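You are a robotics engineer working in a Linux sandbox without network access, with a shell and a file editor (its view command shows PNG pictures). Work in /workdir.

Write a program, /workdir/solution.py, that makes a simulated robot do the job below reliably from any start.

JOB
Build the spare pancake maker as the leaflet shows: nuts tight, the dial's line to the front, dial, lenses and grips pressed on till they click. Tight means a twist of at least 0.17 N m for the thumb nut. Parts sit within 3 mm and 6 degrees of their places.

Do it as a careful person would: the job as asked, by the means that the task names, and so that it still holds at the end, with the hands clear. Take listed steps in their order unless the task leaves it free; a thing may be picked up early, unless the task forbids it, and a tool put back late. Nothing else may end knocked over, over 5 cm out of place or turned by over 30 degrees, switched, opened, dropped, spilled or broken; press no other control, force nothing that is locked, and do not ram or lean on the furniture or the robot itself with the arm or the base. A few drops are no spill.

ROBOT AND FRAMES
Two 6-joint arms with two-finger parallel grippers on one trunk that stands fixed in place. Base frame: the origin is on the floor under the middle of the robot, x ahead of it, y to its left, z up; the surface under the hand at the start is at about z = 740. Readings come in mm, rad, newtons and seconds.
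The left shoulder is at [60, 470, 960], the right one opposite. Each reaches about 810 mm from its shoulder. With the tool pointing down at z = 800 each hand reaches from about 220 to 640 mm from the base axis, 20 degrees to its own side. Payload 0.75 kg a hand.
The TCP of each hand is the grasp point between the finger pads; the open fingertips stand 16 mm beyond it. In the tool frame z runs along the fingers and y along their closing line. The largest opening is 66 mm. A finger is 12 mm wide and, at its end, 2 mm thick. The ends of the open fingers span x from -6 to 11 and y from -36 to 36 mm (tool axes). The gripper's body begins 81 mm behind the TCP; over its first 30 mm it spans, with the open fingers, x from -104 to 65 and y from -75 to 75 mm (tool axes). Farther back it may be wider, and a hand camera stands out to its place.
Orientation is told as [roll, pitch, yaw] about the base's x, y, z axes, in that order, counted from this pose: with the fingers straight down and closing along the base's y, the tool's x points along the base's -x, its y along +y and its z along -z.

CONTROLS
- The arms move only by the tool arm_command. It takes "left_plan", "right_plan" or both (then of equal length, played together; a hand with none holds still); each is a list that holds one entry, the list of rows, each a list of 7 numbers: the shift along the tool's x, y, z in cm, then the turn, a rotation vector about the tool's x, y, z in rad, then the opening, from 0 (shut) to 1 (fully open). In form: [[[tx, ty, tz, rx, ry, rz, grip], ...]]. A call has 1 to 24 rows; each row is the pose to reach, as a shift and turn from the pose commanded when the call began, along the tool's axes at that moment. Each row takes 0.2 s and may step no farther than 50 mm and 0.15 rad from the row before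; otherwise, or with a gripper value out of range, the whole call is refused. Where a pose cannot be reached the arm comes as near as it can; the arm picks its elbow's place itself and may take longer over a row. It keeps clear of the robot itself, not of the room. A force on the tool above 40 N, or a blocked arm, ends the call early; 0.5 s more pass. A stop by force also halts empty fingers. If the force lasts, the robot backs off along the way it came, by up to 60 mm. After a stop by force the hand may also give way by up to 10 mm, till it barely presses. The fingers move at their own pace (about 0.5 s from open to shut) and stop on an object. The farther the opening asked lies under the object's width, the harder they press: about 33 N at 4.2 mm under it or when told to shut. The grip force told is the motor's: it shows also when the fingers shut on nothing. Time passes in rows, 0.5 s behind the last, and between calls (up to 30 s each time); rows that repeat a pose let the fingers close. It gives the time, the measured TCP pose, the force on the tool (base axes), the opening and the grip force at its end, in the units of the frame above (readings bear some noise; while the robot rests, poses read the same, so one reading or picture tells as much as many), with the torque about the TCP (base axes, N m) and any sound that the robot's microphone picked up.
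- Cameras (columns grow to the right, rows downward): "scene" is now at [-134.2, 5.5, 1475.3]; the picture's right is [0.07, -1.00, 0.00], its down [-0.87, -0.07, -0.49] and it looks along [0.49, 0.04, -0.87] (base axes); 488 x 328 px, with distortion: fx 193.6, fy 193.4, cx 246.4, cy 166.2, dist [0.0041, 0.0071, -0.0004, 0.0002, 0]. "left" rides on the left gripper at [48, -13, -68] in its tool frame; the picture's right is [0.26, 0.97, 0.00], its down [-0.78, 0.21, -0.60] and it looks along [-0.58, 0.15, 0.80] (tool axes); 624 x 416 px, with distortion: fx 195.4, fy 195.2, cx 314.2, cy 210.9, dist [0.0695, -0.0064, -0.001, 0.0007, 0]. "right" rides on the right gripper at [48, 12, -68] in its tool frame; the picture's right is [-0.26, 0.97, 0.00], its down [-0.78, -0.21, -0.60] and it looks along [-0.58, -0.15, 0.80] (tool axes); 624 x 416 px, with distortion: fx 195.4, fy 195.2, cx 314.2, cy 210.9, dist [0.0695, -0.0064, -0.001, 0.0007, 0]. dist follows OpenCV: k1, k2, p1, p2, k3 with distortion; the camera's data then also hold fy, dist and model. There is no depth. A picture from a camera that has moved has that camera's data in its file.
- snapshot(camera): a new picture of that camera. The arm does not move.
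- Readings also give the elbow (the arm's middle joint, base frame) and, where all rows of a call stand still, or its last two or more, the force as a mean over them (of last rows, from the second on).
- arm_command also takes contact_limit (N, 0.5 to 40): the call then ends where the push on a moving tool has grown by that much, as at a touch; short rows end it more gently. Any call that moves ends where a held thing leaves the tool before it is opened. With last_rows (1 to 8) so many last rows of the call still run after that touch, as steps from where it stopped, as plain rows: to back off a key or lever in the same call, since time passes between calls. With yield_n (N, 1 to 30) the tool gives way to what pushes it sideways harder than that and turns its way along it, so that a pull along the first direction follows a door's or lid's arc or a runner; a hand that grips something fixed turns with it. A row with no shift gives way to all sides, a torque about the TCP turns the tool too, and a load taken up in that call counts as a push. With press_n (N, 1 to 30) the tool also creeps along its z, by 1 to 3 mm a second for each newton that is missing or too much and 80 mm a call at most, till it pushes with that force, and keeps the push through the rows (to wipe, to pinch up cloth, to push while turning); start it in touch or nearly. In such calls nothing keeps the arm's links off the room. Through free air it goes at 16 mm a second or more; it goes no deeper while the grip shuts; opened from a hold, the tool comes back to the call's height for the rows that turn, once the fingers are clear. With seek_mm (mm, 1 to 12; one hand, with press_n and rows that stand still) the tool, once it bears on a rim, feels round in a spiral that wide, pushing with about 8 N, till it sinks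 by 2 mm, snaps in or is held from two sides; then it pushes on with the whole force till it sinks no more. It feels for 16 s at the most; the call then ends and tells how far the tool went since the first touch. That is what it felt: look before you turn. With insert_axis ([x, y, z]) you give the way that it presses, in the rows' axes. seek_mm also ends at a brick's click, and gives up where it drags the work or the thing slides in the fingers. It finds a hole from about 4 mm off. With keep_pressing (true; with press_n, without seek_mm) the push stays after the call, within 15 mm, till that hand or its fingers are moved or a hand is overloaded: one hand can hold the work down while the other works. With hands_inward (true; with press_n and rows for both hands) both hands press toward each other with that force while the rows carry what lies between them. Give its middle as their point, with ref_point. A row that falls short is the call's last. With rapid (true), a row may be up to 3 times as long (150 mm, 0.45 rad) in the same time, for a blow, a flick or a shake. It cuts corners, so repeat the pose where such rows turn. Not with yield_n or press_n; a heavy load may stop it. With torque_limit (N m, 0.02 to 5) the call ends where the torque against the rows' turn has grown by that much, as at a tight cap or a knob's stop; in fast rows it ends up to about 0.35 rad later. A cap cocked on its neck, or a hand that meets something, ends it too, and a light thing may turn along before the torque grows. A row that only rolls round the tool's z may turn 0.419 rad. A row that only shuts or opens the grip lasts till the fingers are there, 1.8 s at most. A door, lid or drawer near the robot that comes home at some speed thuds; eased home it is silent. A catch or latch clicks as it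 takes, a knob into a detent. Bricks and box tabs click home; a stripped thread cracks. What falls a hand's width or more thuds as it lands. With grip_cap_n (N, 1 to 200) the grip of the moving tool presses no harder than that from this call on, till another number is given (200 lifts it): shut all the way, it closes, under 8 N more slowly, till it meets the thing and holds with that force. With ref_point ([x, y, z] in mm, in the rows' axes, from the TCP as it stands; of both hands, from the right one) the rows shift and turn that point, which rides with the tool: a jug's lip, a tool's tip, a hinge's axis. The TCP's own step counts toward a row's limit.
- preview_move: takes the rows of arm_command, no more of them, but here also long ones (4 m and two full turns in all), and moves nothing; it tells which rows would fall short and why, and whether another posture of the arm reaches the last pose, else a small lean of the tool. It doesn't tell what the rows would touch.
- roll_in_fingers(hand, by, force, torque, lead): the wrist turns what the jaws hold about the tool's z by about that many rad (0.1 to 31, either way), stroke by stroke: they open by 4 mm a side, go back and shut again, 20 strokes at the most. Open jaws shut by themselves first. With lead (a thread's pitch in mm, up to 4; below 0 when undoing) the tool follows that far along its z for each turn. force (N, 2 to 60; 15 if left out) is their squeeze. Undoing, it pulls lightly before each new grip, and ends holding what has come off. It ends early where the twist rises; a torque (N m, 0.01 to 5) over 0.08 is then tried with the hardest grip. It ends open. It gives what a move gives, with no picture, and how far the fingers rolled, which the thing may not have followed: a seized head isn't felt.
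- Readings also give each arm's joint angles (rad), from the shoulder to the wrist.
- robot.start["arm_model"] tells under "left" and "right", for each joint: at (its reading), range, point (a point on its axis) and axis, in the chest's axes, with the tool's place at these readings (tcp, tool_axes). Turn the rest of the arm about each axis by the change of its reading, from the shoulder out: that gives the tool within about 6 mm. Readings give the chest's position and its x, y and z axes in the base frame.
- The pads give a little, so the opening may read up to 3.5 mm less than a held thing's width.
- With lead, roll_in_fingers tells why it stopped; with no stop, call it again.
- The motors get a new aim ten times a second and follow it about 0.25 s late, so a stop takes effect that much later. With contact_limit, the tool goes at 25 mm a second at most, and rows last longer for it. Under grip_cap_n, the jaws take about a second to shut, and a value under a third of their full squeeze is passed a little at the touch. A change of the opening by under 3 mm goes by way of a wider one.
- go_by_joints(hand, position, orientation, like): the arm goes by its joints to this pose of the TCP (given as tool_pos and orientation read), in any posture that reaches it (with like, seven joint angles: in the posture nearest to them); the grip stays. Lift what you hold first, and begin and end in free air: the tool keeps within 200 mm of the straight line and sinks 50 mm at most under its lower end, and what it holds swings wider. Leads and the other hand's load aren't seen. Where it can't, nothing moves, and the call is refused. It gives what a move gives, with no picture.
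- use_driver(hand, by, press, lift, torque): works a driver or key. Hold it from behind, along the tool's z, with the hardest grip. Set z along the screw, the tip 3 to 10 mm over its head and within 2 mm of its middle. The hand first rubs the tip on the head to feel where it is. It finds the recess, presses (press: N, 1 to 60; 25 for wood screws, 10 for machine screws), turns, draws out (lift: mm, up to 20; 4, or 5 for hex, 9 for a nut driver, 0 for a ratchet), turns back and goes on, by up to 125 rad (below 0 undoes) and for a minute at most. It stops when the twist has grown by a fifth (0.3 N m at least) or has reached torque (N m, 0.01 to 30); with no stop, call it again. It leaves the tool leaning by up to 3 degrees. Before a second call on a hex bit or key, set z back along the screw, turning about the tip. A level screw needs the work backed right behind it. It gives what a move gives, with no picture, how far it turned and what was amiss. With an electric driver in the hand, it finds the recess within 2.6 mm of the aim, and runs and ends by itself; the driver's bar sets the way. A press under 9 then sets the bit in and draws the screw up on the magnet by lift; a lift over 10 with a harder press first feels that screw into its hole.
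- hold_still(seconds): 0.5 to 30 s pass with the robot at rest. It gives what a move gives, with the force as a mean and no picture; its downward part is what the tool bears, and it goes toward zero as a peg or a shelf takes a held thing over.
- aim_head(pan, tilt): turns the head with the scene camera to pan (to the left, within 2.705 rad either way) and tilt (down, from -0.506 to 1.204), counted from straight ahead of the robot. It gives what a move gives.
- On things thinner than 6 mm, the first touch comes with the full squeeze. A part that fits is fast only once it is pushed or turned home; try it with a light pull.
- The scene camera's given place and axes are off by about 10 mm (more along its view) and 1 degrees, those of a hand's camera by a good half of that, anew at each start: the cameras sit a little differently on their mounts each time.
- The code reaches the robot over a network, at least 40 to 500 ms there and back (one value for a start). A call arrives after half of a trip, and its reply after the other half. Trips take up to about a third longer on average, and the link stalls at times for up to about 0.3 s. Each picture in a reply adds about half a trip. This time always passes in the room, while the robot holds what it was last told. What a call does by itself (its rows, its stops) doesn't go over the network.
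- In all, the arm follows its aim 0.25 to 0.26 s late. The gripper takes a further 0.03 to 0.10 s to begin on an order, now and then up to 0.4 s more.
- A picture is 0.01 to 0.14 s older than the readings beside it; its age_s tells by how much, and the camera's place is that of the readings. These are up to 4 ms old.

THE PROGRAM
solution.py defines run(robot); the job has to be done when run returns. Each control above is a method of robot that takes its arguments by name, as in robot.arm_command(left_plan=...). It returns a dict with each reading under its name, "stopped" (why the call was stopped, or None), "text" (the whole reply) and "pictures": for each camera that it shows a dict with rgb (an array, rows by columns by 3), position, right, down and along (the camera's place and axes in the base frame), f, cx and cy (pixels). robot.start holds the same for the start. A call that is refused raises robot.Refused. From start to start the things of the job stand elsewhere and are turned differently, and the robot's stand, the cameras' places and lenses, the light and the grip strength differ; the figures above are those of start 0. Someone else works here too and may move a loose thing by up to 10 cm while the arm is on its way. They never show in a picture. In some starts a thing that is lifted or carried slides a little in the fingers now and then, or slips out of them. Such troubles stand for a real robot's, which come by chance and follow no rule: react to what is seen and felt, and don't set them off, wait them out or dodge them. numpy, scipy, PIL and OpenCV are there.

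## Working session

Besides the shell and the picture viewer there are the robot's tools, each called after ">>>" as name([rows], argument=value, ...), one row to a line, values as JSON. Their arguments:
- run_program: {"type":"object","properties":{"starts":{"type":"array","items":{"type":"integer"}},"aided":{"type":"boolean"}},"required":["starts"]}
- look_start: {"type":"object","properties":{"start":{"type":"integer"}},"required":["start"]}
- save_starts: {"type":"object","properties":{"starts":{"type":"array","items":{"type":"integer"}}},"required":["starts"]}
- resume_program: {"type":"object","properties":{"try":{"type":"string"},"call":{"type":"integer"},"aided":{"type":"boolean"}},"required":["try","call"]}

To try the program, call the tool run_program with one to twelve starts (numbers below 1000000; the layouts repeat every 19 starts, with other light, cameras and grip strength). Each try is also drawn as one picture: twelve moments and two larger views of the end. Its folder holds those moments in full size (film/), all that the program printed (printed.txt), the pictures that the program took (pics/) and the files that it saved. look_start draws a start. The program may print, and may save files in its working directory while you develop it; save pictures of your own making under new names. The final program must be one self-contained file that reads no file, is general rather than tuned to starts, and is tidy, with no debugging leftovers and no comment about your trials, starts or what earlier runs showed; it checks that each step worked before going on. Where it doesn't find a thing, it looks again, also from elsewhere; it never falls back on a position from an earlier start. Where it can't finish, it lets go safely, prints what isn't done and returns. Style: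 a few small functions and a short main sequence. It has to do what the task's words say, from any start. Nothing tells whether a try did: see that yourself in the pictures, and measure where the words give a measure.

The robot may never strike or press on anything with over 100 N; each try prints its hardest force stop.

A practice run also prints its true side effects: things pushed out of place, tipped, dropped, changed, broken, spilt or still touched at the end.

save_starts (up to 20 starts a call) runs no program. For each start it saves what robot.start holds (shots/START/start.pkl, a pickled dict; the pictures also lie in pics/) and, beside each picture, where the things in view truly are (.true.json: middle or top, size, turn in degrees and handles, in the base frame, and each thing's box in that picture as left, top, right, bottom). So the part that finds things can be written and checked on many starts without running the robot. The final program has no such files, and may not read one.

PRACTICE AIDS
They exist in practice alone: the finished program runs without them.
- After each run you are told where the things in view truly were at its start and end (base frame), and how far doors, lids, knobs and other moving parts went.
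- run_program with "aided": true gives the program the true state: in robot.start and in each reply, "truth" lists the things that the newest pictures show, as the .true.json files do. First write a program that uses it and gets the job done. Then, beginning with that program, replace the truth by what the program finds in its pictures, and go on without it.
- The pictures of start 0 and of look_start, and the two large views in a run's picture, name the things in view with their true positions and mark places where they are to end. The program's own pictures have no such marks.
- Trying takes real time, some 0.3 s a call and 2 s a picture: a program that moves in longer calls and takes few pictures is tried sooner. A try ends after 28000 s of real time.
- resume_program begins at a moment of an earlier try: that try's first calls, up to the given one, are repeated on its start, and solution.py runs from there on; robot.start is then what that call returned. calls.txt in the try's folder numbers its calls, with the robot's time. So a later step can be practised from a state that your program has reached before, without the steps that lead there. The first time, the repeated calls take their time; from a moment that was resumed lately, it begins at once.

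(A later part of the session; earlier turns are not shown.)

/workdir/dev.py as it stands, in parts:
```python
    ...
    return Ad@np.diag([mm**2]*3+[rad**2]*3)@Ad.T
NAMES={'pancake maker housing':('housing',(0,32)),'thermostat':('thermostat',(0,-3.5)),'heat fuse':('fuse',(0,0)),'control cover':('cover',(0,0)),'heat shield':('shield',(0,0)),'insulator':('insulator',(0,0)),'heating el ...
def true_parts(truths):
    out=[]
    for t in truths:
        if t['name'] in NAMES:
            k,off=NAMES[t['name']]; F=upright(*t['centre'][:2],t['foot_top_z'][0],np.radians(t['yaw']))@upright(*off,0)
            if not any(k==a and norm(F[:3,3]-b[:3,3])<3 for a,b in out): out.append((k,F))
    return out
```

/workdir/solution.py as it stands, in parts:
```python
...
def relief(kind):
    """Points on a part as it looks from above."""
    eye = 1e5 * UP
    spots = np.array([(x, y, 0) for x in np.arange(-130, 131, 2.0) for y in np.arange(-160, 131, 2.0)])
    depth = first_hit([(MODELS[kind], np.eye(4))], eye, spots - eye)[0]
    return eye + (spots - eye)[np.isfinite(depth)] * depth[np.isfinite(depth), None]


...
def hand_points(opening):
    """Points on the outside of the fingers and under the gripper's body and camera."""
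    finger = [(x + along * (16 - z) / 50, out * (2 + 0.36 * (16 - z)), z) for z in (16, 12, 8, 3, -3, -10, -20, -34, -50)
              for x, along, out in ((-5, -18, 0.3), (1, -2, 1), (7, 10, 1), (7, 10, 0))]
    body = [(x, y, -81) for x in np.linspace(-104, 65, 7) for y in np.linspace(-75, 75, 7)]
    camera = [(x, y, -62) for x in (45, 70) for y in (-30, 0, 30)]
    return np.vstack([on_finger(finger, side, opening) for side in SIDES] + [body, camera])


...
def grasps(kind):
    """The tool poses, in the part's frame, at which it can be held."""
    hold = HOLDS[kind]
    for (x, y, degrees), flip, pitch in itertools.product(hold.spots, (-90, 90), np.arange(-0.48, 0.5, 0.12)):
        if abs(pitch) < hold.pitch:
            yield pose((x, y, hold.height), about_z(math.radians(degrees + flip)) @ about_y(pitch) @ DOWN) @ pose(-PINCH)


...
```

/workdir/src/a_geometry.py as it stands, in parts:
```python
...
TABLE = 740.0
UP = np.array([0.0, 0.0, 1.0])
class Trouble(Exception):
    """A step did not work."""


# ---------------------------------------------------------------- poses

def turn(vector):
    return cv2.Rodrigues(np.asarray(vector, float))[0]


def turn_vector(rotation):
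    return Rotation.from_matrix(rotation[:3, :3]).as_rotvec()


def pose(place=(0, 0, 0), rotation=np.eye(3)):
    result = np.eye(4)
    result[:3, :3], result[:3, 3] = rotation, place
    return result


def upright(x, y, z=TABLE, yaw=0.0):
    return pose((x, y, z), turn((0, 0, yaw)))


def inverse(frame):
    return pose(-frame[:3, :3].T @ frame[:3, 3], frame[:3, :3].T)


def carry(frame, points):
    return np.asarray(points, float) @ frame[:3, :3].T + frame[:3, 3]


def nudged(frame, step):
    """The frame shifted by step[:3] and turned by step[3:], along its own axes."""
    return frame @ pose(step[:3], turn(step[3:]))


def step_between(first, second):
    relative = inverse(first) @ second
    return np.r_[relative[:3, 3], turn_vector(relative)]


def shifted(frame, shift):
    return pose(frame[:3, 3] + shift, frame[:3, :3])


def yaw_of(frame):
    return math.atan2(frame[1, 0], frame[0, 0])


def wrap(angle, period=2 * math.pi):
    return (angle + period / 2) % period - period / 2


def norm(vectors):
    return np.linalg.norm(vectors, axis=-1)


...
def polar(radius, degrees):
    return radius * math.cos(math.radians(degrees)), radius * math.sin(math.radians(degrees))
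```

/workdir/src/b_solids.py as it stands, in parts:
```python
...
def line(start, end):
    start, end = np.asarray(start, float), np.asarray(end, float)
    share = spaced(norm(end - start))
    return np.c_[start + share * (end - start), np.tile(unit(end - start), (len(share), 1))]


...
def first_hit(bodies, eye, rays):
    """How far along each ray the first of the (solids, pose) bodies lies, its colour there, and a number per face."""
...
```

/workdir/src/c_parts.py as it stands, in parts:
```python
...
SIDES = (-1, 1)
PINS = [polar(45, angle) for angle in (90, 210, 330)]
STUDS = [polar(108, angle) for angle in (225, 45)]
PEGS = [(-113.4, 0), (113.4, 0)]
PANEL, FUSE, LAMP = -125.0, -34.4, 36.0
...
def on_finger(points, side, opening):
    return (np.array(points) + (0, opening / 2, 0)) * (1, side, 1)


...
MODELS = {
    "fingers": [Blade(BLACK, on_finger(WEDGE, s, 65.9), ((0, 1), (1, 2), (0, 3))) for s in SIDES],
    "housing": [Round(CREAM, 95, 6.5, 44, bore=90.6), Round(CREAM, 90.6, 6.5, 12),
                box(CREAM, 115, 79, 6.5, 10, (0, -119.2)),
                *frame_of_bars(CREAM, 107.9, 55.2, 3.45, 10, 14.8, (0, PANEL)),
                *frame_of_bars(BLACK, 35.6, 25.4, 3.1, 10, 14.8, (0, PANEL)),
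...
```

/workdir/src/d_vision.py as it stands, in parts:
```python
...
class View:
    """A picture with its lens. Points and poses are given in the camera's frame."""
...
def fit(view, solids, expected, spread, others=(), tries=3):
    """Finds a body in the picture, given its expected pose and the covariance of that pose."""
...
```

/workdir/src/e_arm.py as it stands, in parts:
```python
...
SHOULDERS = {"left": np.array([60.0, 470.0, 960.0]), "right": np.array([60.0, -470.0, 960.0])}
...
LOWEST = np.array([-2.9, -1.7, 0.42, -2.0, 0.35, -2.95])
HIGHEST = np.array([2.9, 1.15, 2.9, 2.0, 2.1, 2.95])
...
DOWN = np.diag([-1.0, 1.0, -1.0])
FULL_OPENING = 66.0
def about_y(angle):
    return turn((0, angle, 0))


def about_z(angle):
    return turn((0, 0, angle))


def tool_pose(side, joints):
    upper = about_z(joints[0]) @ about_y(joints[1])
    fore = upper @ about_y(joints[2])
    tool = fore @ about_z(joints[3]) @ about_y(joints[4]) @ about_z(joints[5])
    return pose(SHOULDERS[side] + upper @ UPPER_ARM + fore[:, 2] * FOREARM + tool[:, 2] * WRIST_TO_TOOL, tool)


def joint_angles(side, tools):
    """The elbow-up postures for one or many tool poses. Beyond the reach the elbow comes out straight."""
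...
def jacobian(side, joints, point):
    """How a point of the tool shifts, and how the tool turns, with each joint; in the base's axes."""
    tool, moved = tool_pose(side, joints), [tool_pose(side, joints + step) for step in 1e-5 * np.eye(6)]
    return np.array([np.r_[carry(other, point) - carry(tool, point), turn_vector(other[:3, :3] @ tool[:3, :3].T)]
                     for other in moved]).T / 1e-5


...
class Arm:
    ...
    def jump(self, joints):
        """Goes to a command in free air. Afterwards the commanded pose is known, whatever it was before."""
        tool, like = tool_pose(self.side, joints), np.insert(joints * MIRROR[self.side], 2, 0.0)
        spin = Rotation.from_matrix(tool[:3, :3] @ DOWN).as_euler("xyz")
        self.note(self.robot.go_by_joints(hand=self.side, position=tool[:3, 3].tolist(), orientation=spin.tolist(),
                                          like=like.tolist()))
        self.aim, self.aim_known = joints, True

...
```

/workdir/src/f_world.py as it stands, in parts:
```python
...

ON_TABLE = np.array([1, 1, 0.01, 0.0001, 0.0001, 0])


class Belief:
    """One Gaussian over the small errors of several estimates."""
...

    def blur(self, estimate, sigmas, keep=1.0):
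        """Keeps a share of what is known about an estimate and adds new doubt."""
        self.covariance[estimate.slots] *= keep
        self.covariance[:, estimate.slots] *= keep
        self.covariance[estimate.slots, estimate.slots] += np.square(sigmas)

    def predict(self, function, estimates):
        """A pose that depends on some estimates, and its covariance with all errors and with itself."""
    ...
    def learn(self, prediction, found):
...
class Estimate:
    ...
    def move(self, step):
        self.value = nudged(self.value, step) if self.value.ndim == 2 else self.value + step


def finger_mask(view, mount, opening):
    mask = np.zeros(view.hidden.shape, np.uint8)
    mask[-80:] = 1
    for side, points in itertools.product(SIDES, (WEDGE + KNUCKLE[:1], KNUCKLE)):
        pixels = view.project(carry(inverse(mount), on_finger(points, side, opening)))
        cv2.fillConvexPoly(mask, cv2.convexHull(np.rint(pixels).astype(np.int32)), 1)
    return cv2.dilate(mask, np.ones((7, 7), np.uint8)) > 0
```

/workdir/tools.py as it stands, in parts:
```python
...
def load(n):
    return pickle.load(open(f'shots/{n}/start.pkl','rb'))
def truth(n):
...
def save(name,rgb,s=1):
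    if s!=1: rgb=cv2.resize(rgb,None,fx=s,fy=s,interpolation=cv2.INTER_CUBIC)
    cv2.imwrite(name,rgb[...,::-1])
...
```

```bash
cd /workdir && export OMP_NUM_THREADS=1 && python - <<'E'
def sub(f,a,b,n=1):
    s=open(f).read(); assert a in s,(f,a); open(f,'w').write(s.replace(a,b,n))
f='src/f_world.py'
sub(f,'ON_TABLE = np.array([1, 1, 0.01, 0.0001, 0.0001, 0])\n\n\n','')
sub(f,'''    def blur(self, estimate, sigmas, keep=1.0):
        """Keeps a share of what is known about an estimate and adds new doubt."""
        self.covariance[estimate.slots] *= keep
        self.covariance[:, estimate.slots] *= keep
        self.covariance[estimate.slots, estimate.slots] += np.square(sigmas)
''','''    def blur(self, estimate, sigmas, keep=1.0, axes=np.eye(6)):
        """Keeps a share of what is known about an estimate and adds new doubt along the axes."""
        self.covariance[estimate.slots] *= keep
        self.covariance[:, estimate.slots] *= keep
        self.covariance[np.ix_(estimate.slots, estimate.slots)] += axes * np.square(sigmas) @ axes.T
''')
sub('src/a_geometry.py','''def shifted(frame, shift):''','''def adjoint(frame):
    """Turns small steps along the axes of a frame into steps along the axes that the frame is given in."""
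    rotation = frame[:3, :3]
    return np.block([[rotation, np.cross(frame[:3, 3], rotation.T).T], [0 * rotation, rotation]])


def shifted(frame, shift):''')
sub('src/a_geometry.py','''def wrap(angle''','''def tilt_of(frame):
    return math.acos(min(abs(frame[2, 2]), 1.0))


def wrap(angle''')
E
cat > src/g_hand.py <<'E'


# ---------------------------------------------------------------- a hand with its camera, and the parts that it sees

WOBBLE = np.array([0.6, 0.6, 0.9, 0.003, 0.003, 0.0015])
SHOVE = np.array([1.0, 1.0, 0.0, 0.0, 0.0, 0.012])
SLIDE = np.array([1.0, 0.15, 1.0, 0.008, 0.04, 0.015])
PINCH = np.array([1.0, 0.0, 10.0])


@dataclass(eq=False)
class Part:
    """A part whose place is known relative to its carrier: the table (None), a hand or the housing."""
    kind: str
    place: Estimate
    carrier: object = None
    seat: np.ndarray = None

    def frame(self):
        return self.carrier.frame() @ self.place.value if self.carrier else self.place.value

    def estimates(self):
        return [self.place] + (self.carrier.estimates() if self.carrier else [])


class Hand(Arm):
    """An arm that knows how wrong its readings are, and so moves in terms of true poses."""

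    def __init__(self, robot, side, belief):
        super().__init__(robot, side)
        self.belief, self.looked_from, self.view, self.held = belief, self.joints, None, None
        mount = inverse(tool_pose(side, self.joints)) @ View(robot.start["pictures"][side]).told
        self.offsets = belief.add(np.zeros(6), [0.04] * 6)
        self.stand = belief.add(np.eye(4), (3, 2, 2, 0, 0, 0))
        self.wobble = belief.add(np.zeros(6), WOBBLE)
        self.mount = belief.add(mount, (4, 4, 7, 0.007, 0.007, 0.007))

    def frame(self, joints=None):
        joints = self.joints if joints is None else joints
        return nudged(self.stand.value @ tool_pose(self.side, joints + self.offsets.value), self.wobble.value)

    def camera(self):
        return self.frame() @ self.mount.value

    def estimates(self):
        return [self.offsets, self.stand, self.wobble]

    def posture(self, tools):
        bare = inverse(self.stand.value) @ tools @ inverse(nudged(np.eye(4), self.wobble.value))
        return joint_angles(self.side, bare) - self.offsets.value

    def look(self):
        self.view = View(self.robot.snapshot(camera=self.side)["pictures"][self.side])
        self.view.hidden = finger_mask(self.view, self.mount.value, self.opening)
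        keep = 0.98 * math.exp(-norm(self.joints - self.looked_from) / 0.5)
        self.belief.blur(self.wobble, WOBBLE * math.sqrt(1 - keep ** 2), keep)
        self.wobble.value, self.looked_from = self.wobble.value * keep, self.joints

    def straight(self, start, end):
        """Postures along the straight line between two tool poses."""
        way = step_between(start, end)
        return [self.posture(nudged(start, way * share)) for share in np.linspace(0, 1, int(norm(way) / 25) + 2)[1:]]

    def rise(self, height, pace=0.3):
        self.move((self.straight(self.frame(), shifted(self.frame(), UP * height)), pace))
        if not self.aim_known:
            self.jump(self.aim)

    def miss(self, tool, point):
        """How far a point of the tool, and its heading, are from where they would be at that pose."""
        here = self.frame()
        return np.r_[carry(tool, point) - carry(here, point), turn_vector(tool[:3, :3] @ here[:3, :3].T)]

    def toward(self, tool, point):
        """The posture for a pose nearby. Small errors of the sticky shoulder and elbow are made up for by the wrist."""
        change = self.posture(tool) - self.joints
        if np.abs(change).max() < 0.04:
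            slopes = jacobian(self.side, self.joints + self.offsets.value, point)
            change[[0, 2]] *= np.abs(change[[0, 2]]) > (0.004, 0.007)
            free = [1, 3, 4, 5]
            left = self.miss(tool, point) - slopes[:, [0, 2]] @ change[[0, 2]]
            change[free] = np.linalg.solve(slopes[np.ix_([0, 1, 2, 5], free)], left[[0, 1, 2, 5]])
        return self.joints + change

    def settle(self, tool, point=PINCH, within=1.0, tries=4):
        """Steps to a pose till the point is within so many mm."""
        for _ in range(tries):
            miss = self.miss(tool, point)
            if norm(miss[:2]) < within and abs(miss[2]) < max(within, 1) and norm(miss[3:]) < 0.025:
                break
            self.move(([self.toward(tool, point)], 0.35))

    def tap(self, tool, point, depth):
        """Goes down through a pose and that much farther by the shoulder alone, so that it passes the pose exactly."""
        posture = self.toward(tool, point)
        posture[1] -= depth / jacobian(self.side, posture, point)[2, 1]
        self.move(([posture], 0.15), learn=False)


class Bench:
    """Both hands and all the parts."""

    def __init__(self, robot):
        self.robot, self.belief, self.parts = robot, Belief(), []
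        self.hands = [Hand(robot, side, self.belief) for side in SHOULDERS]

    def add(self, kind, frame, sigmas):
        self.parts.append(Part(kind, self.belief.add(frame, sigmas)))
        return self.parts[-1]

    def named(self, kind):
        return next(part for part in self.parts if part.kind == kind)

    def loose(self, kind):
        return [part for part in self.parts if part.kind == kind and part.seat is None]

    def hand_over(self, part, carrier, frame, sigmas):
        """From now on the part, which is at that pose, moves with the carrier."""
        part.carrier, part.place.value = carrier, inverse(carrier.frame()) @ frame if carrier else frame
        self.belief.blur(part.place, sigmas, 0)

    def loosen(self, part, scale):
        """Allows for a part's having slid in the fingers or on what it stands on."""
        if isinstance(part.carrier, Hand):
            self.belief.blur(part.place, SLIDE * scale, axes=adjoint(inverse(part.place.value) @ pose(PINCH)))
        else:
            self.belief.blur(part.place, SHOVE * scale)

    def see(self, hand, part, tries=3, surprise=math.inf):
        """Matches a part to the hand's last picture and learns from it. Returns whether it was there."""
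        def relative(thing=part):
            return inverse(hand.camera()) @ thing.frame()
        prediction = self.belief.predict(relative, {hand.mount, *hand.estimates(), *part.estimates()})
        others = [(MODELS[other.kind], relative(other)) for other in self.parts
                  if other is not part and norm(other.frame()[:2, 3] - part.frame()[:2, 3]) < 200]
        found = fit(hand.view, MODELS[part.kind], prediction[0], prediction[2], others, tries)
        step = step_between(prediction[0], found.frame)
        if found.quality < 0.5 or step @ np.linalg.solve(prediction[2], step) > surprise:
            return False
        self.belief.learn(prediction, found)
        return True

    def track(self, hand, part):
        """Sees a part, allowing more and more for its having moved."""
        if self.see(hand, part, 1, 25):
            return
        for scale in (2, 6):
            self.loosen(part, scale)
            if self.see(hand, part, 4):
                return
        raise Lost(part)

    def find_fingers(self, hand, pictures):
        """Finds how the camera sits on the hand from the fingers in the mean of several pictures."""
        view = View(dict(pictures[0], rgb=np.mean([picture["rgb"] for picture in pictures], 0)))
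        prediction = self.belief.predict(lambda: inverse(hand.mount.value), [hand.mount])
        found = fit(view, MODELS["fingers"], prediction[0], prediction[2], tries=6)
        self.belief.learn(prediction, found)
        return found.quality
E
python - <<'E'
s=open('/workdir/src/a_geometry.py').read()
s=s.replace('''    """A step did not work."""
''','''    """A step did not work."""


class Lost(Trouble):
    """A part is not where it was thought to be."""

    def __init__(self, part):
        super().__init__(f"the {part.kind} is not where it was")
        self.part = part
''')
open('/workdir/src/a_geometry.py','w').write(s)
E
cat > src/i_plan.py <<'E'


# ---------------------------------------------------------------- the leaflet, and how each part is held

@dataclass(eq=False)
class Step:
    """A part goes to a seat in the housing's frame. It may catch at the gates, which are heights over the seat."""
    kind: str
    seat: np.ndarray
    gates: tuple
    base: str = "housing"
    finish: str = "rest"


LEAFLET = [
    Step("fuse", upright(FUSE, PANEL, 10), (4.8,)),
    Step("thermostat", upright(0, PANEL, 10), (4.8,)),
    Step("cover", upright(0, PANEL, 10), (16, 4.8)),
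    Step("green lens", upright(LAMP, PANEL, 38), (8,), "cover", "click"),
    Step("red lens", upright(-LAMP, PANEL, 38), (8,), "cover", "click"),
    Step("dial", upright(0, PANEL, 39), (11,), "thermostat", "click"),
    Step("shield", upright(0, 0, 12), (20.6,)),
    *[Step("insulator", upright(*at, 13.5), (19.1,)) for at in PINS],
    Step("element", upright(0, 0, 31), (9,)),
    Step("plate", upright(0, 0, 44), (14,)),
    *[Step("nut", upright(*at, 49), (9,), finish="screw") for at in STUDS],
    *[Step("grip", upright(*at, 49), (26,), "plate", "click") for at in PEGS],
]


@dataclass
class Hold:
    """The part's width between the fingers, the height of the pinch, the spots as (x, y, degrees of the closing line),
    how many turns of the part look alike, how far the hand may lean, and the part's weight in N."""
    width: float
    height: float
    spots: list
    symmetry: int
    lean: float = 0.5
    weight: float = 0.0


ALL_ROUND = [(0, 0, degrees) for degrees in range(0, 180, 15)]
HOLDS = {
    "housing": Hold(28.8, 33, [(*at, 135) for at in STUDS], 1),
    "fuse": Hold(14, 13.5, [(0, 0, 0)], 2),
    "thermostat": Hold(34, 16, [(0, 0, 0)], 1),
    "cover": Hold(54, 24, [(30 * s, 0, 90) for s in SIDES], 1),
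    "green lens": Hold(16, 10.5, ALL_ROUND, 24),
    "red lens": Hold(16, 10.5, ALL_ROUND, 24),
    "dial": Hold(28, 11, ALL_ROUND, 1),
    "shield": Hold(22, 14, ALL_ROUND, 3),
    "insulator": Hold(34, 11.5, ALL_ROUND, 24),
    "element": Hold(7.8, 4, [(*polar(58, degrees), degrees) for degrees in (5, 30, 150, 175)], 1),
    "plate": Hold(12, 13, [(*at, 0) for at in PEGS], 2, weight=4.1),
    "nut": Hold(24, 13, ALL_ROUND, 24, lean=0.1),
    "grip": Hold(26, 18, ALL_ROUND, 24),
}


# ---------------------------------------------------------------- choosing grasps and places

HARD = 9.0


@functools.cache
def relief(kind):
    """Points on a part as it looks from above."""
    eye = 1e5 * UP
    spots = np.array([(x, y, 0) for x in np.arange(-130, 131, 2.0) for y in np.arange(-160, 131, 2.0)])
    depth = first_hit([(MODELS[kind], np.eye(4))], eye, spots - eye)[0]
    return eye + (spots - eye)[np.isfinite(depth)] * depth[np.isfinite(depth), None]


def height_of(kind):
    return relief(kind)[:, 2].max()


def radius_of(kind):
    return norm(relief(kind)[:, :2]).max()


def surfaces(parts):
    return np.vstack([carry(part.frame(), relief(part.kind)) for part in parts])


@functools.cache
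def hand_points(opening):
    """Points on the outside of the fingers and under the gripper's body and camera."""
    finger = [(x + along * (16 - z) / 50, out * (2 + 0.36 * (16 - z)), z)
              for z in (16, 12, 8, 3, -3, -10, -20, -34, -50, -65)
              for x, along, out in ((-5, -18, 0.3), (1, -2, 1), (7, 10, 1), (7, 10, 0))]
    body = [(x, y, -81) for x in np.linspace(-104, 65, 9) for y in np.linspace(-75, 75, 8)]
    camera = [(x, y, -62) for x in (45, 70) for y in (-30, 0, 30)]
    return np.vstack([on_finger(finger, side, opening) for side in SIDES] + [body, camera])


@functools.cache
def grasps(kind):
    """The tool poses, in the part's frame, at which it can be held."""
    hold = HOLDS[kind]
    return np.array([pose((x, y, hold.height), about_z(math.radians(degrees + flip)) @ about_y(lean) @ DOWN) @ pose(-PINCH)
                     for (x, y, degrees), flip, lean in itertools.product(hold.spots, (-90, 90), np.arange(-4, 5) * 0.12)
                     if abs(lean) < hold.lean])


def turns(count):
    return np.array([upright(0, 0, 0, 2 * math.pi * k / count) for k in range(count)])


def strain(bench, tools):
    """For both hands, the cost of working at tool poses: near the joints' limits, leaning, or seeing from aslant."""
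    costs = []
    for hand in bench.hands:
        joints = hand.posture(tools)
        slack = np.maximum(np.minimum(joints - LOWEST, HIGHEST - joints) - 0.05, 1e-9)
        sight = (tools[..., 2, :3] * hand.mount.value[:3, 2]).sum(-1)
        costs.append((0.06 / slack).sum(-1) + 3 * np.arccos(np.clip(-tools[..., 2, 2], -1, 1)) + (1 + sight))
    return np.array(costs)


def awkwardness(bench, tools, opening, things):
    """The strain, and the cost of coming close to the points of other things."""
    costs = strain(bench, tools)
    usable = costs.min(0) < HARD
    points = np.einsum("nij,pj->npi", tools[usable][:, :3, :3], hand_points(opening)) + tools[usable][:, None, :3, 3]
    gaps = np.minimum(cKDTree(things).query(points, distance_upper_bound=12)[0], points[..., 2] - TABLE + 6)
    costs[:, usable] += 6 / np.maximum(gaps.min(1, initial=12) - 1, 1e-9) - 0.5
    return costs


def pick_costs(bench, part):
    """Hands x grasps."""
    others = [other for other in bench.parts if other is not part]
    opening = min(HOLDS[part.kind].width + 14, FULL_OPENING)
    return awkwardness(bench, part.frame() @ grasps(part.kind), opening, surfaces(others))


def seat_costs(bench, step, site):
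    """Hands x grasps x turns of the seat, with the housing at that site and built up to that step."""
    hold, earlier = HOLDS[step.kind], LEAFLET[:LEAFLET.index(step)]
    things = [carry(site @ done.seat, relief(done.kind)) for done in earlier] + [carry(site, relief("housing"))]
    things += [surfaces([part]) for part in bench.parts if part.kind in ("rest", "plate", "shield") and not part.carrier
               and part.kind != step.kind]
    tools = site @ step.seat @ turns(hold.symmetry) @ grasps(step.kind)[:, None]
    distinct, index = np.unique(tools.reshape(-1, 4, 4).round(3) + 0.0, axis=0, return_inverse=True)
    return awkwardness(bench, distinct, hold.width + 6, np.vstack(things))[:, index.reshape(tools.shape[:2])]


@dataclass
class Plan:
    cost: float
    part: Part
    hand: Hand
    grasp: np.ndarray
    goal: np.ndarray


def best_plan(bench, part, goals, costs):
    """The cheapest entry of the costs, which are hands x grasps x goals."""
    hand, grasp, goal = np.unravel_index(costs.argmin(), costs.shape)
    return Plan(costs.min(), part, bench.hands[hand], grasps(part.kind)[grasp], goals[goal])


def direct_plan(bench, part, step, site):
    """The best way to take a part straight to its seat. The goal is given in the housing's frame."""
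    costs = pick_costs(bench, part)[..., None] + seat_costs(bench, step, site)
    return best_plan(bench, part, step.seat @ turns(HOLDS[part.kind].symmetry), costs)


def free_spots(bench, part, keep_clear):
    """Places where a part can be set down: on the table, and on the hot plate once that is in."""
    grid = np.array([(x, y, TABLE) for x in range(240, 620, 25) for y in range(-500, 501, 25)], float)
    others = [other for other in bench.parts if other is not part]
    room = cKDTree(np.vstack([surfaces(others)[:, :2], keep_clear])).query(grid[:, :2])[0]
    margin = radius_of(part.kind)
    spots = list(grid[(room > margin + 35) & (bench.inside_table(grid) > margin + 15)])
    plate = bench.named("plate")
    if plate.seat is not None and all(norm(other.frame()[:2, 3] - plate.frame()[:2, 3]) > 80 or other.seat is not None
                                      for other in others if other.kind != "housing"):
        spots += [carry(plate.frame(), (x, y, 5)) for x in (-30, 0, 30) for y in (-30, 0, 30)]
    return spots


def relay_plan(bench, part, onward, keep_clear=np.zeros((0, 2))):
    """The best way to set a part down somewhere else, given the costs (hands x grasps) of going on from there."""
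    goals = np.array([pose(spot) @ turned for spot in free_spots(bench, part, keep_clear) for turned in turns(8)])
    if not len(goals):
        raise Trouble(f"there is no room to set the {part.kind} down")
    there = strain(bench, goals @ grasps(part.kind)[:, None])
    later = np.minimum((there + onward[..., None]).min((0, 1)), 2 * HARD)
    way = norm(goals[:, :2, 3] - part.frame()[:2, 3]) / 300
    return best_plan(bench, part, goals, pick_costs(bench, part)[..., None] + there + later + way)


# ---------------------------------------------------------------- choosing where the housing is to stand

FOOTPRINT = np.array([(0, 0, 96), *[(x, y, 25) for x in (-35, 0, 35) for y in (-100, -137)],
                      *[(*at, 15) for at in STUDS]])


def on_the_way(start, end, pivot, share):
    """The housing's pose when it has been dragged by the pivot for that share of the way."""
    place = carry(start, pivot) * (1 - share) + carry(end, pivot) * share
    return upright(*place, yaw_of(start) + share * wrap(yaw_of(end) - yaw_of(start))) @ pose(-pivot)


def swept(start, end, pivot):
    """The discs (x, y, radius) that the housing covers on its way: shares x discs x 3."""
    centres = FOOTPRINT * (1, 1, 0)
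    return np.array([np.c_[carry(on_the_way(start, end, pivot, share), centres)[:, :2], FOOTPRINT[:, 2]]
                     for share in np.linspace(0, 1, 8)])


def in_the_way(outline, discs):
    """Whether the housing would come nearer to a part's outline than is safe, and than it is now."""
    gaps = (outline.query(discs[..., :2])[0] - discs[..., 2]).min(1)
    return gaps.min() < min(22, gaps[0] - 3)


def reach_cost(bench, steps, sites):
    """How hard the remaining steps would be with the housing at each of the sites."""
    total, shoulders = np.zeros(len(sites)), np.array(list(SHOULDERS.values()))[:, None, :2]
    for step in steps:
        hold = HOLDS[step.kind]
        spots = carry(step.seat, [(x, y, 0) for x, y, _ in hold.spots])
        places = np.einsum("nij,pj->npi", sites[:, :2, :3], spots) + sites[:, None, :2, 3]
        distance = norm(places - shoulders[:, None]).min(-1)
        costs = (np.maximum(distance - 530, 0) / (20 if step.finish == "screw" else 45)) ** 2
        nearest = norm(np.array([part.frame()[:2, 3] for part in bench.loose(step.kind)]) - shoulders).min(1)
        out_of_reach = nearest > max(nearest.min(), 560 if step.finish == "screw" else 640)
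        total += (costs + (2 if step.kind in ("nut", "grip") else 6) * out_of_reach[:, None]).min(0)
    return total


def site_plan(bench, steps):
    """Where to drag the housing so that the arms reach all that is left to do, and which parts are in the way."""
    housing, start = bench.named("housing"), bench.named("housing").frame()
    sites = np.array([upright(x, y, TABLE, yaw_of(start) + yaw) for x in range(330, 520, 15)
                      for y in range(-120, 121, 15) for yaw in np.arange(-6, 7) * 0.2])
    corners = np.einsum("nij,pj->npi", sites[:, :3, :2], FOOTPRINT[:, :2]) + sites[:, None, :3, 3]
    sites = sites[(bench.inside_table(corners) > FOOTPRINT[:, 2] - 5).all(1)]
    costs = reach_cost(bench, steps, sites) + np.array([3 * abs(wrap(yaw_of(site) - yaw_of(start))) for site in sites])
    outlines = {part: cKDTree(surfaces([part])[:, :2]) for part in bench.parts if not part.carrier and part is not housing}
    taking, best = pick_costs(bench, housing), None
    for index in np.argsort(costs)[:400]:
        holding = taking + strain(bench, sites[index] @ grasps("housing"))
        plan = best_plan(bench, housing, [sites[index]], holding[..., None] / 2 + costs[index])
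        discs = swept(start, plan.goal, carry(plan.grasp, PINCH) * (1, 1, 0))
        blockers = [part for part, outline in outlines.items() if in_the_way(outline, discs)]
        plan.cost += sum(1.5 if radius_of(part.kind) < 65 else 30 for part in blockers)
        if best is None or plan.cost < best[0].cost:
            best = plan, blockers, discs.reshape(-1, 3)
    return best
E
cat > t20.py <<'E'
from dev import *
import time
class R:
    def __init__(s,n): s.start=load(n)
EDGE=[235,205,240,238,245,255,258,250,235,278,205,275,245,243,250,280,295,298,205]
ims=[]
for n in (range(19) if len(sys.argv)<2 else map(int,sys.argv[1:])):
    b=Bench(R(n)); b.inside_table=lambda p:p[...,0]-EDGE[n]
    for k,F in true_parts(truth(n)):
        b.add(k,F,[1]*6)
        if k=='element': b.add('rest',shifted(F,-20*UP),[1]*6)
    if len(b.loose('grip'))<2: b.add('grip',upright(330,-300),[1]*6)
    if len(b.parts)<18: print(n,'incomplete',len(b.parts)); 
    H=b.named('housing'); out=[]; t=time.time(); moved=False
    im=np.full((283,467,3),255,np.uint8); P=lambda p:np.c_[(750-p[:,1])/3,(950-p[:,0])/3].astype(int)
    def paint(parts,c):
        q=P(surfaces(parts)); im[q[:,1].clip(0,282),q[:,0].clip(0,466)]=c
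    paint(b.parts,(190,190,190))
    for i,st in enumerate(LEAFLET):
        if not b.loose(st.kind): continue
        steps=[s for s in LEAFLET[i:] if b.loose(s.kind)]
        for it in range(5):
            sc=seat_costs(b,st,H.frame())
            plan=min((direct_plan(b,p,st,H.frame()) for p in b.loose(st.kind)),key=lambda p:p.cost)
            if sc.min()>2.6 and not moved:
                pl,bl,discs=site_plan(b,steps); moved=True
                out.append(f'\n   MOVE {H.frame()[:2,3].round()} {math.degrees(yaw_of(H.frame())):.0f} -> {pl.goal[:2,3]} {math.degrees(yaw_of(pl.goal)):.0f} c={pl.cost:.1f} {pl.hand.side} clear {[p.kind for p in bl]}')
                kc=np.vstack([d[:2]+[polar(d[2]*r,a) for a in range(0,360,15) for r in (0,.5,1)] for d in discs])
                for p in bl:
                    s=[s for s in steps if s.kind==p.kind]; s=s[[q for q in b.loose(p.kind)].index(p)]
                    r=relay_plan(b,p,seat_costs(b,s,pl.goal).min(2),kc); p.place.value=r.goal; out.append(f'clr:{r.cost:.1f}')
                H.place.value=pl.goal; paint([H],(255,160,160)); paint(bl,(0,0,255)); out.append('\n   ')
            elif plan.cost>HARD:
                r=min((relay_plan(b,p,sc.min(2)) for p in b.loose(st.kind)),key=lambda p:p.cost); r.part.place.value=r.goal; out.append(f'RELAY({st.kind} {r.cost:.1f} z{r.goal[2,3]:.0f})'); paint([r.part],(0,180,0))
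            else: break
        out.append(f'{st.kind[:3]}:{plan.hand.side[0]}{min(plan.cost,99):.1f}/{min(sc.min(),99):.1f}')
        plan.part.seat=plan.goal; plan.part.carrier=H; plan.part.place.value=plan.goal
    print(n,' '.join(out),f'{time.time()-t:.0f}s',flush=True)
    cv2.line(im,(0,(950-EDGE[n])//3),(466,(950-EDGE[n])//3),(0,0,0)); cv2.putText(im,str(n),(5,20),0,0.7,(0,0,0),2); ims.append(im)
save('v/a.png',grid(ims,4))
E
python t20.py
```

```text
0 
   MOVE [540. -14.] -80 -> [405. -15.] -103 c=10.8 left clear ['insulator'] clr:3.7 
    fus:l4.0/3.3 the:l2.8/2.1 cov:l4.0/3.1 gre:l2.1/1.2 red:l1.9/1.2 dia:l1.9/1.0 shi:l3.3/1.6 ins:r3.6/2.6 ins:r4.1/1.6 ins:r2.2/1.5 ele:l5.6/1.0 pla:r2.7/0.7 nut:l1.6/0.9 nut:r1.7/1.1 gri:r5.9/0.7 gri:r1.3/0.6 2s
1 
   MOVE [545.  14.] -89 -> [375. -30.] -89 c=12.0 left clear ['thermostat', 'nut', 'grip', 'nut'] clr:4.3 clr:3.7 clr:5.2 clr:3.7 
    fus:l4.1/3.3 the:r2.8/2.1 cov:l3.8/3.0 gre:l2.4/1.2 red:l1.9/1.2 dia:l1.8/0.9 shi:l3.1/1.1 ins:r2.6/2.0 ins:r2.6/1.6 ins:r5.9/1.4 ele:l5.5/1.0 pla:r1.5/0.7 nut:l1.6/0.9 nut:r1.8/1.0 gri:r3.7/0.6 gri:r1.2/0.6 2s
2 
   MOVE [535.  15.] -98 -> [405. -15.] -98 c=15.0 left clear ['nut', 'grip', 'nut'] clr:3.8 clr:6.8 clr:3.2 
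    fus:l4.0/3.3 the:l2.8/2.1 cov:l4.0/3.1 gre:l2.1/1.2 red:l1.9/1.2 dia:l1.8/1.0 shi:l3.5/1.6 ins:r3.7/2.7 ins:r3.8/1.6 ins:r2.3/1.5 ele:l5.6/1.1 pla:r1.3/0.7 nut:l1.6/0.9 nut:r1.8/1.1 gri:r5.3/0.7 gri:r1.2/0.6 2s
3 
   MOVE [451.  39.] -178 -> [330.  30.] -178 c=11.7 right clear ['nut', 'grip', 'nut'] clr:3.7 clr:5.2 clr:3.9 
    fus:l4.2/3.3 the:l4.0/2.1 cov:l4.3/3.0 gre:l2.0/1.2 red:l2.2/1.1 dia:l1.6/0.9 shi:l1.8/1.0 ins:r2.2/1.5 ins:r4.4/1.5 ins:r2.8/1.4 ele:l5.3/0.9 pla:r1.4/0.7 nut:l1.7/1.0 nut:r1.6/0.9 gri:r3.7/1.2 gri:r1.3/0.6 2s
4 
   MOVE [538.   1.] -89 -> [405. -30.] -89 c=17.9 left clear ['green lens', 'nut', 'nut'] clr:4.3 clr:4.3 clr:4.1 
    fus:l4.1/3.4 the:l3.2/2.1 cov:l4.0/3.1 gre:r2.0/1.2 red:l2.0/1.2 dia:l1.9/0.9 shi:l3.6/1.3 ins:r3.5/2.5 ins:r3.2/1.8 ins:r2.4/1.5 ele:l5.7/1.0 pla:r1.3/0.7 nut:l1.6/1.0 nut:r2.1/1.2 gri:r4.3/0.6 gri:r1.3/0.6 2s
5 
   MOVE [593.  45.] -98 -> [420.   0.] -109 c=19.4 left clear ['green lens', 'nut', 'nut'] clr:3.5 clr:3.6 clr:3.4 
    fus:l4.0/3.3 the:l2.8/2.1 cov:l3.9/3.0 gre:l2.0/1.2 red:l1.9/1.2 dia:l1.7/0.9 shi:l3.1/2.0 ins:r4.5/3.1 ins:r5.4/1.6 ins:r2.3/1.6 ele:l7.9/1.1 pla:r1.5/0.7 nut:l1.7/0.9 nut:r1.8/1.1 gri:l6.3/0.7 gri:r1.5/0.6 2s
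6 
   MOVE [552.   1.] -90 -> [390.  75.] -147 c=12.5 left clear ['dial', 'green lens', 'nut', 'nut'] clr:3.3 clr:3.8 clr:3.8 clr:3.5 
    fus:l4.0/3.3 RELAY(thermostat 4.0 z740) the:l2.7/2.1 cov:l3.8/3.0 gre:l1.9/1.2 red:l1.9/1.2 dia:l1.7/0.9 shi:l6.3/1.0 ins:l4.8/1.7 RELAY(insulator 4.9 z740) ins:l2.8/1.4 ins:r4.6/1.4 ele:l5.6/1.0 pla:r1.5/0.7 nut:l1.6/0.9 nut:r1.7/1.0 RELAY(grip 3.6 z740) gri:l2.0/0.7 gri:r1.6/0.7 5s
7 
   MOVE [532. -22.] -94 -> [420. -30.] -105 c=14.3 left clear ['nut', 'nut'] clr:3.5 clr:3.4 
    fus:l4.0/3.3 the:l2.8/2.1 cov:l4.2/3.1 gre:l2.1/1.2 red:l2.0/1.2 dia:l1.8/1.0 shi:l4.1/1.5 ins:r3.6/2.5 ins:r4.1/2.2 ins:r6.9/1.5 ele:l6.6/1.0 pla:r1.4/0.7 nut:l1.7/1.0 nut:r1.7/1.1 gri:l3.1/0.8 gri:r1.5/0.6 1s
8 
   MOVE [525.  45.] -2 -> [330.  60.] -2 c=21.6 right clear ['insulator', 'red lens', 'green lens', 'nut', 'grip', 'nut'] clr:4.5 clr:4.7 clr:5.7 clr:4.8 clr:3.9 clr:20.7 
    fus:l6.0/3.3 the:l4.3/2.1 cov:l5.8/3.0 gre:r2.0/1.2 red:l2.9/1.2 dia:l3.3/0.9 shi:l1.7/1.0 ins:r5.7/1.4 ins:r2.4/1.4 ins:r4.0/1.5 ele:l5.5/0.9 pla:r2.3/0.7 nut:r1.6/1.0 RELAY(nut 4.2 z789) nut:l2.0/1.0 gri:r1.5/0.6 gri:r4.3/0.9 3s
9 
   MOVE [573.  64.] -89 -> [405.  75.] -146 c=18.4 left clear ['thermostat', 'insulator', 'red lens', 'green lens', 'nut', 'nut'] clr:5.0 clr:4.9 clr:4.1 clr:4.4 clr:4.5 clr:4.0 
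    fus:l4.2/3.3 the:l2.7/2.1 cov:l3.7/3.0 gre:l2.0/1.2 red:l1.9/1.2 dia:l1.7/0.9 shi:l1.8/1.0 ins:l3.8/2.0 RELAY(insulator 5.5 z740) ins:l3.5/1.5 ins:r5.0/1.4 ele:l6.4/1.1 pla:r1.5/0.7 nut:l1.7/0.9 nut:r1.7/1.1 gri:l4.9/0.8 gri:r1.6/0.7 4s
10 
   MOVE [497.  35.] -91 -> [375. -30.] -91 c=11.8 left clear ['insulator', 'green lens', 'nut', 'nut'] clr:4.1 clr:3.6 clr:3.9 clr:3.2 
    fus:l4.1/3.3 the:l2.9/2.1 cov:l4.1/3.0 gre:l2.3/1.2 red:l2.0/1.2 dia:l1.8/0.9 shi:l3.0/1.1 ins:r2.6/1.9 ins:r2.6/1.6 ins:r6.2/1.4 ele:l5.5/1.0 pla:r1.4/0.7 nut:l1.8/0.9 nut:r1.7/1.0 gri:r3.7/0.6 gri:r1.3/0.6 3s
11 
   MOVE [501. -40.] 93 -> [375. 120.] 93 c=24.7 left clear ['thermostat', 'fuse', 'insulator', 'red lens', 'green lens', 'nut', 'nut'] clr:4.7 clr:7.4 clr:4.6 clr:4.9 clr:5.3 clr:5.2 clr:5.2 
    fus:l5.8/5.1 the:l3.0/2.4 cov:l3.8/3.2 gre:l2.0/1.3 red:l3.1/2.0 dia:l1.9/1.2 shi:l3.8/0.9 ins:l2.1/1.4 ins:r6.6/1.5 RELAY(insulator 6.8 z740) ins:l5.1/1.4 ele:l6.4/0.9 pla:r2.1/0.7 nut:l2.4/1.6 nut:l3.7/1.0 gri:r1.7/0.9 RELAY(grip 4.0 z740) gri:l1.6/0.6 4s
12 
   MOVE [523.  95.] -91 -> [375.  30.] -148 c=13.1 left clear ['insulator', 'insulator', 'nut', 'nut'] clr:5.8 clr:4.3 clr:4.2 clr:3.5 
    fus:l4.1/3.3 the:l3.4/2.1 cov:l4.0/3.0 gre:l2.0/1.2 red:l2.0/1.2 dia:l1.7/0.9 shi:l1.8/1.1 ins:r2.8/2.1 ins:l2.2/1.5 ins:r2.6/1.5 ele:l5.5/1.0 pla:r1.6/0.7 nut:l1.6/0.9 nut:r1.6/1.0 RELAY(grip 3.5 z789) gri:l1.6/0.8 gri:r1.5/0.6 5s
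13 
   MOVE [546.  25.] -90 -> [405. -30.] -101 c=16.5 left clear ['red lens', 'green lens', 'nut'] clr:3.3 clr:4.1 clr:5.1 
    fus:l4.1/3.3 the:l2.8/2.1 cov:l4.1/3.1 gre:l2.2/1.2 red:l1.9/1.2 dia:l2.1/1.0 shi:l3.7/1.3 ins:r3.5/2.4 ins:r3.6/1.8 ins:r2.4/1.5 ele:l6.0/1.0 pla:r1.3/0.7 nut:l1.7/1.0 nut:r1.7/1.0 gri:r4.5/0.7 gri:r1.3/0.6 2s
14 
   MOVE [575. -15.] -90 -> [420. -30.] -101 c=20.2 left clear ['green lens', 'nut', 'nut'] clr:3.5 clr:4.0 clr:3.9 
    fus:l4.0/3.3 the:l2.8/2.1 cov:l3.8/3.1 gre:l2.2/1.2 red:l1.9/1.2 dia:l1.7/1.0 shi:l4.8/1.5 ins:r3.6/2.6 ins:r3.8/2.1 ins:r2.2/1.5 ele:l6.9/1.0 pla:r1.4/0.7 nut:l1.7/1.0 nut:r1.8/1.1 gri:r5.2/0.7 gri:r1.3/0.6 2s
15 
   MOVE [582.  86.] -87 -> [390.  75.] -156 c=14.8 left clear ['insulator', 'red lens', 'nut', 'grip', 'nut'] clr:7.0 clr:3.8 clr:4.1 clr:7.7 clr:3.5 
    fus:l6.4/3.3 the:l2.9/2.1 cov:l3.7/3.0 gre:l1.9/1.2 red:l1.9/1.2 dia:l1.8/0.9 shi:l1.9/1.0 ins:r4.6/1.7 ins:l5.6/1.4 ins:r5.0/1.4 ele:l5.4/1.0 pla:r1.7/0.7 nut:l1.8/0.9 nut:r1.7/1.0 gri:l1.5/0.8 gri:r1.6/0.6 3s
16 
   MOVE [595.  60.] -88 -> [405.  90.] -157 c=16.6 left clear ['fuse', 'insulator', 'green lens', 'nut', 'nut'] clr:5.5 clr:5.0 clr:4.2 clr:20.8 clr:3.7 
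    fus:l4.0/3.3 the:l2.7/2.1 cov:l3.8/3.0 gre:l1.9/1.2 red:l1.9/1.2 dia:l1.7/0.9 shi:l2.7/1.0 ins:l2.4/1.7 ins:l7.6/1.4 ins:r6.0/1.4 ele:l6.8/1.0 pla:r1.7/0.7 RELAY(nut 19.3 z740) RELAY(nut 19.3 z740) RELAY(nut 19.3 z740) RELAY(nut 19.3 z740) RELAY(nut 19.3 z740) nut:r99.0/0.9 nut:r1.8/1.1 gri:l3.6/0.8 gri:r1.8/0.6 3s
17 
   MOVE [584.  44.] -105 -> [420.  75.] -151 c=13.7 left clear ['fuse', 'green lens', 'nut'] clr:5.6 clr:3.8 clr:4.5 
    fus:l3.9/3.3 the:l2.8/2.1 cov:l4.0/3.0 gre:l1.9/1.2 red:l1.9/1.2 dia:l1.7/0.9 shi:l2.2/1.1 ins:l3.7/2.3 RELAY(insulator 10.7 z740) RELAY(insulator 10.4 z740) ins:l2.2/1.5 ins:r5.6/1.5 ele:l5.5/1.1 pla:r1.9/0.7 nut:l1.6/1.0 nut:r1.8/1.1 gri:l6.1/1.0 gri:r1.7/0.7 4s
18 
   MOVE [545.  18.] -89 -> [375. -30.] -100 c=12.2 left clear ['insulator', 'nut', 'grip', 'nut'] clr:4.1 clr:3.8 clr:5.4 clr:4.3 
    fus:l4.0/3.3 the:l2.8/2.1 cov:l3.8/3.1 gre:l2.1/1.2 red:l1.9/1.2 dia:l1.9/1.0 shi:l3.4/1.1 ins:r2.5/1.8 ins:r2.7/1.6 ins:r2.5/1.4 ele:l5.6/1.0 pla:r1.3/0.7 nut:l1.6/0.9 nut:r1.7/1.0 gri:r3.9/0.6 gri:r1.3/0.6 3s
```

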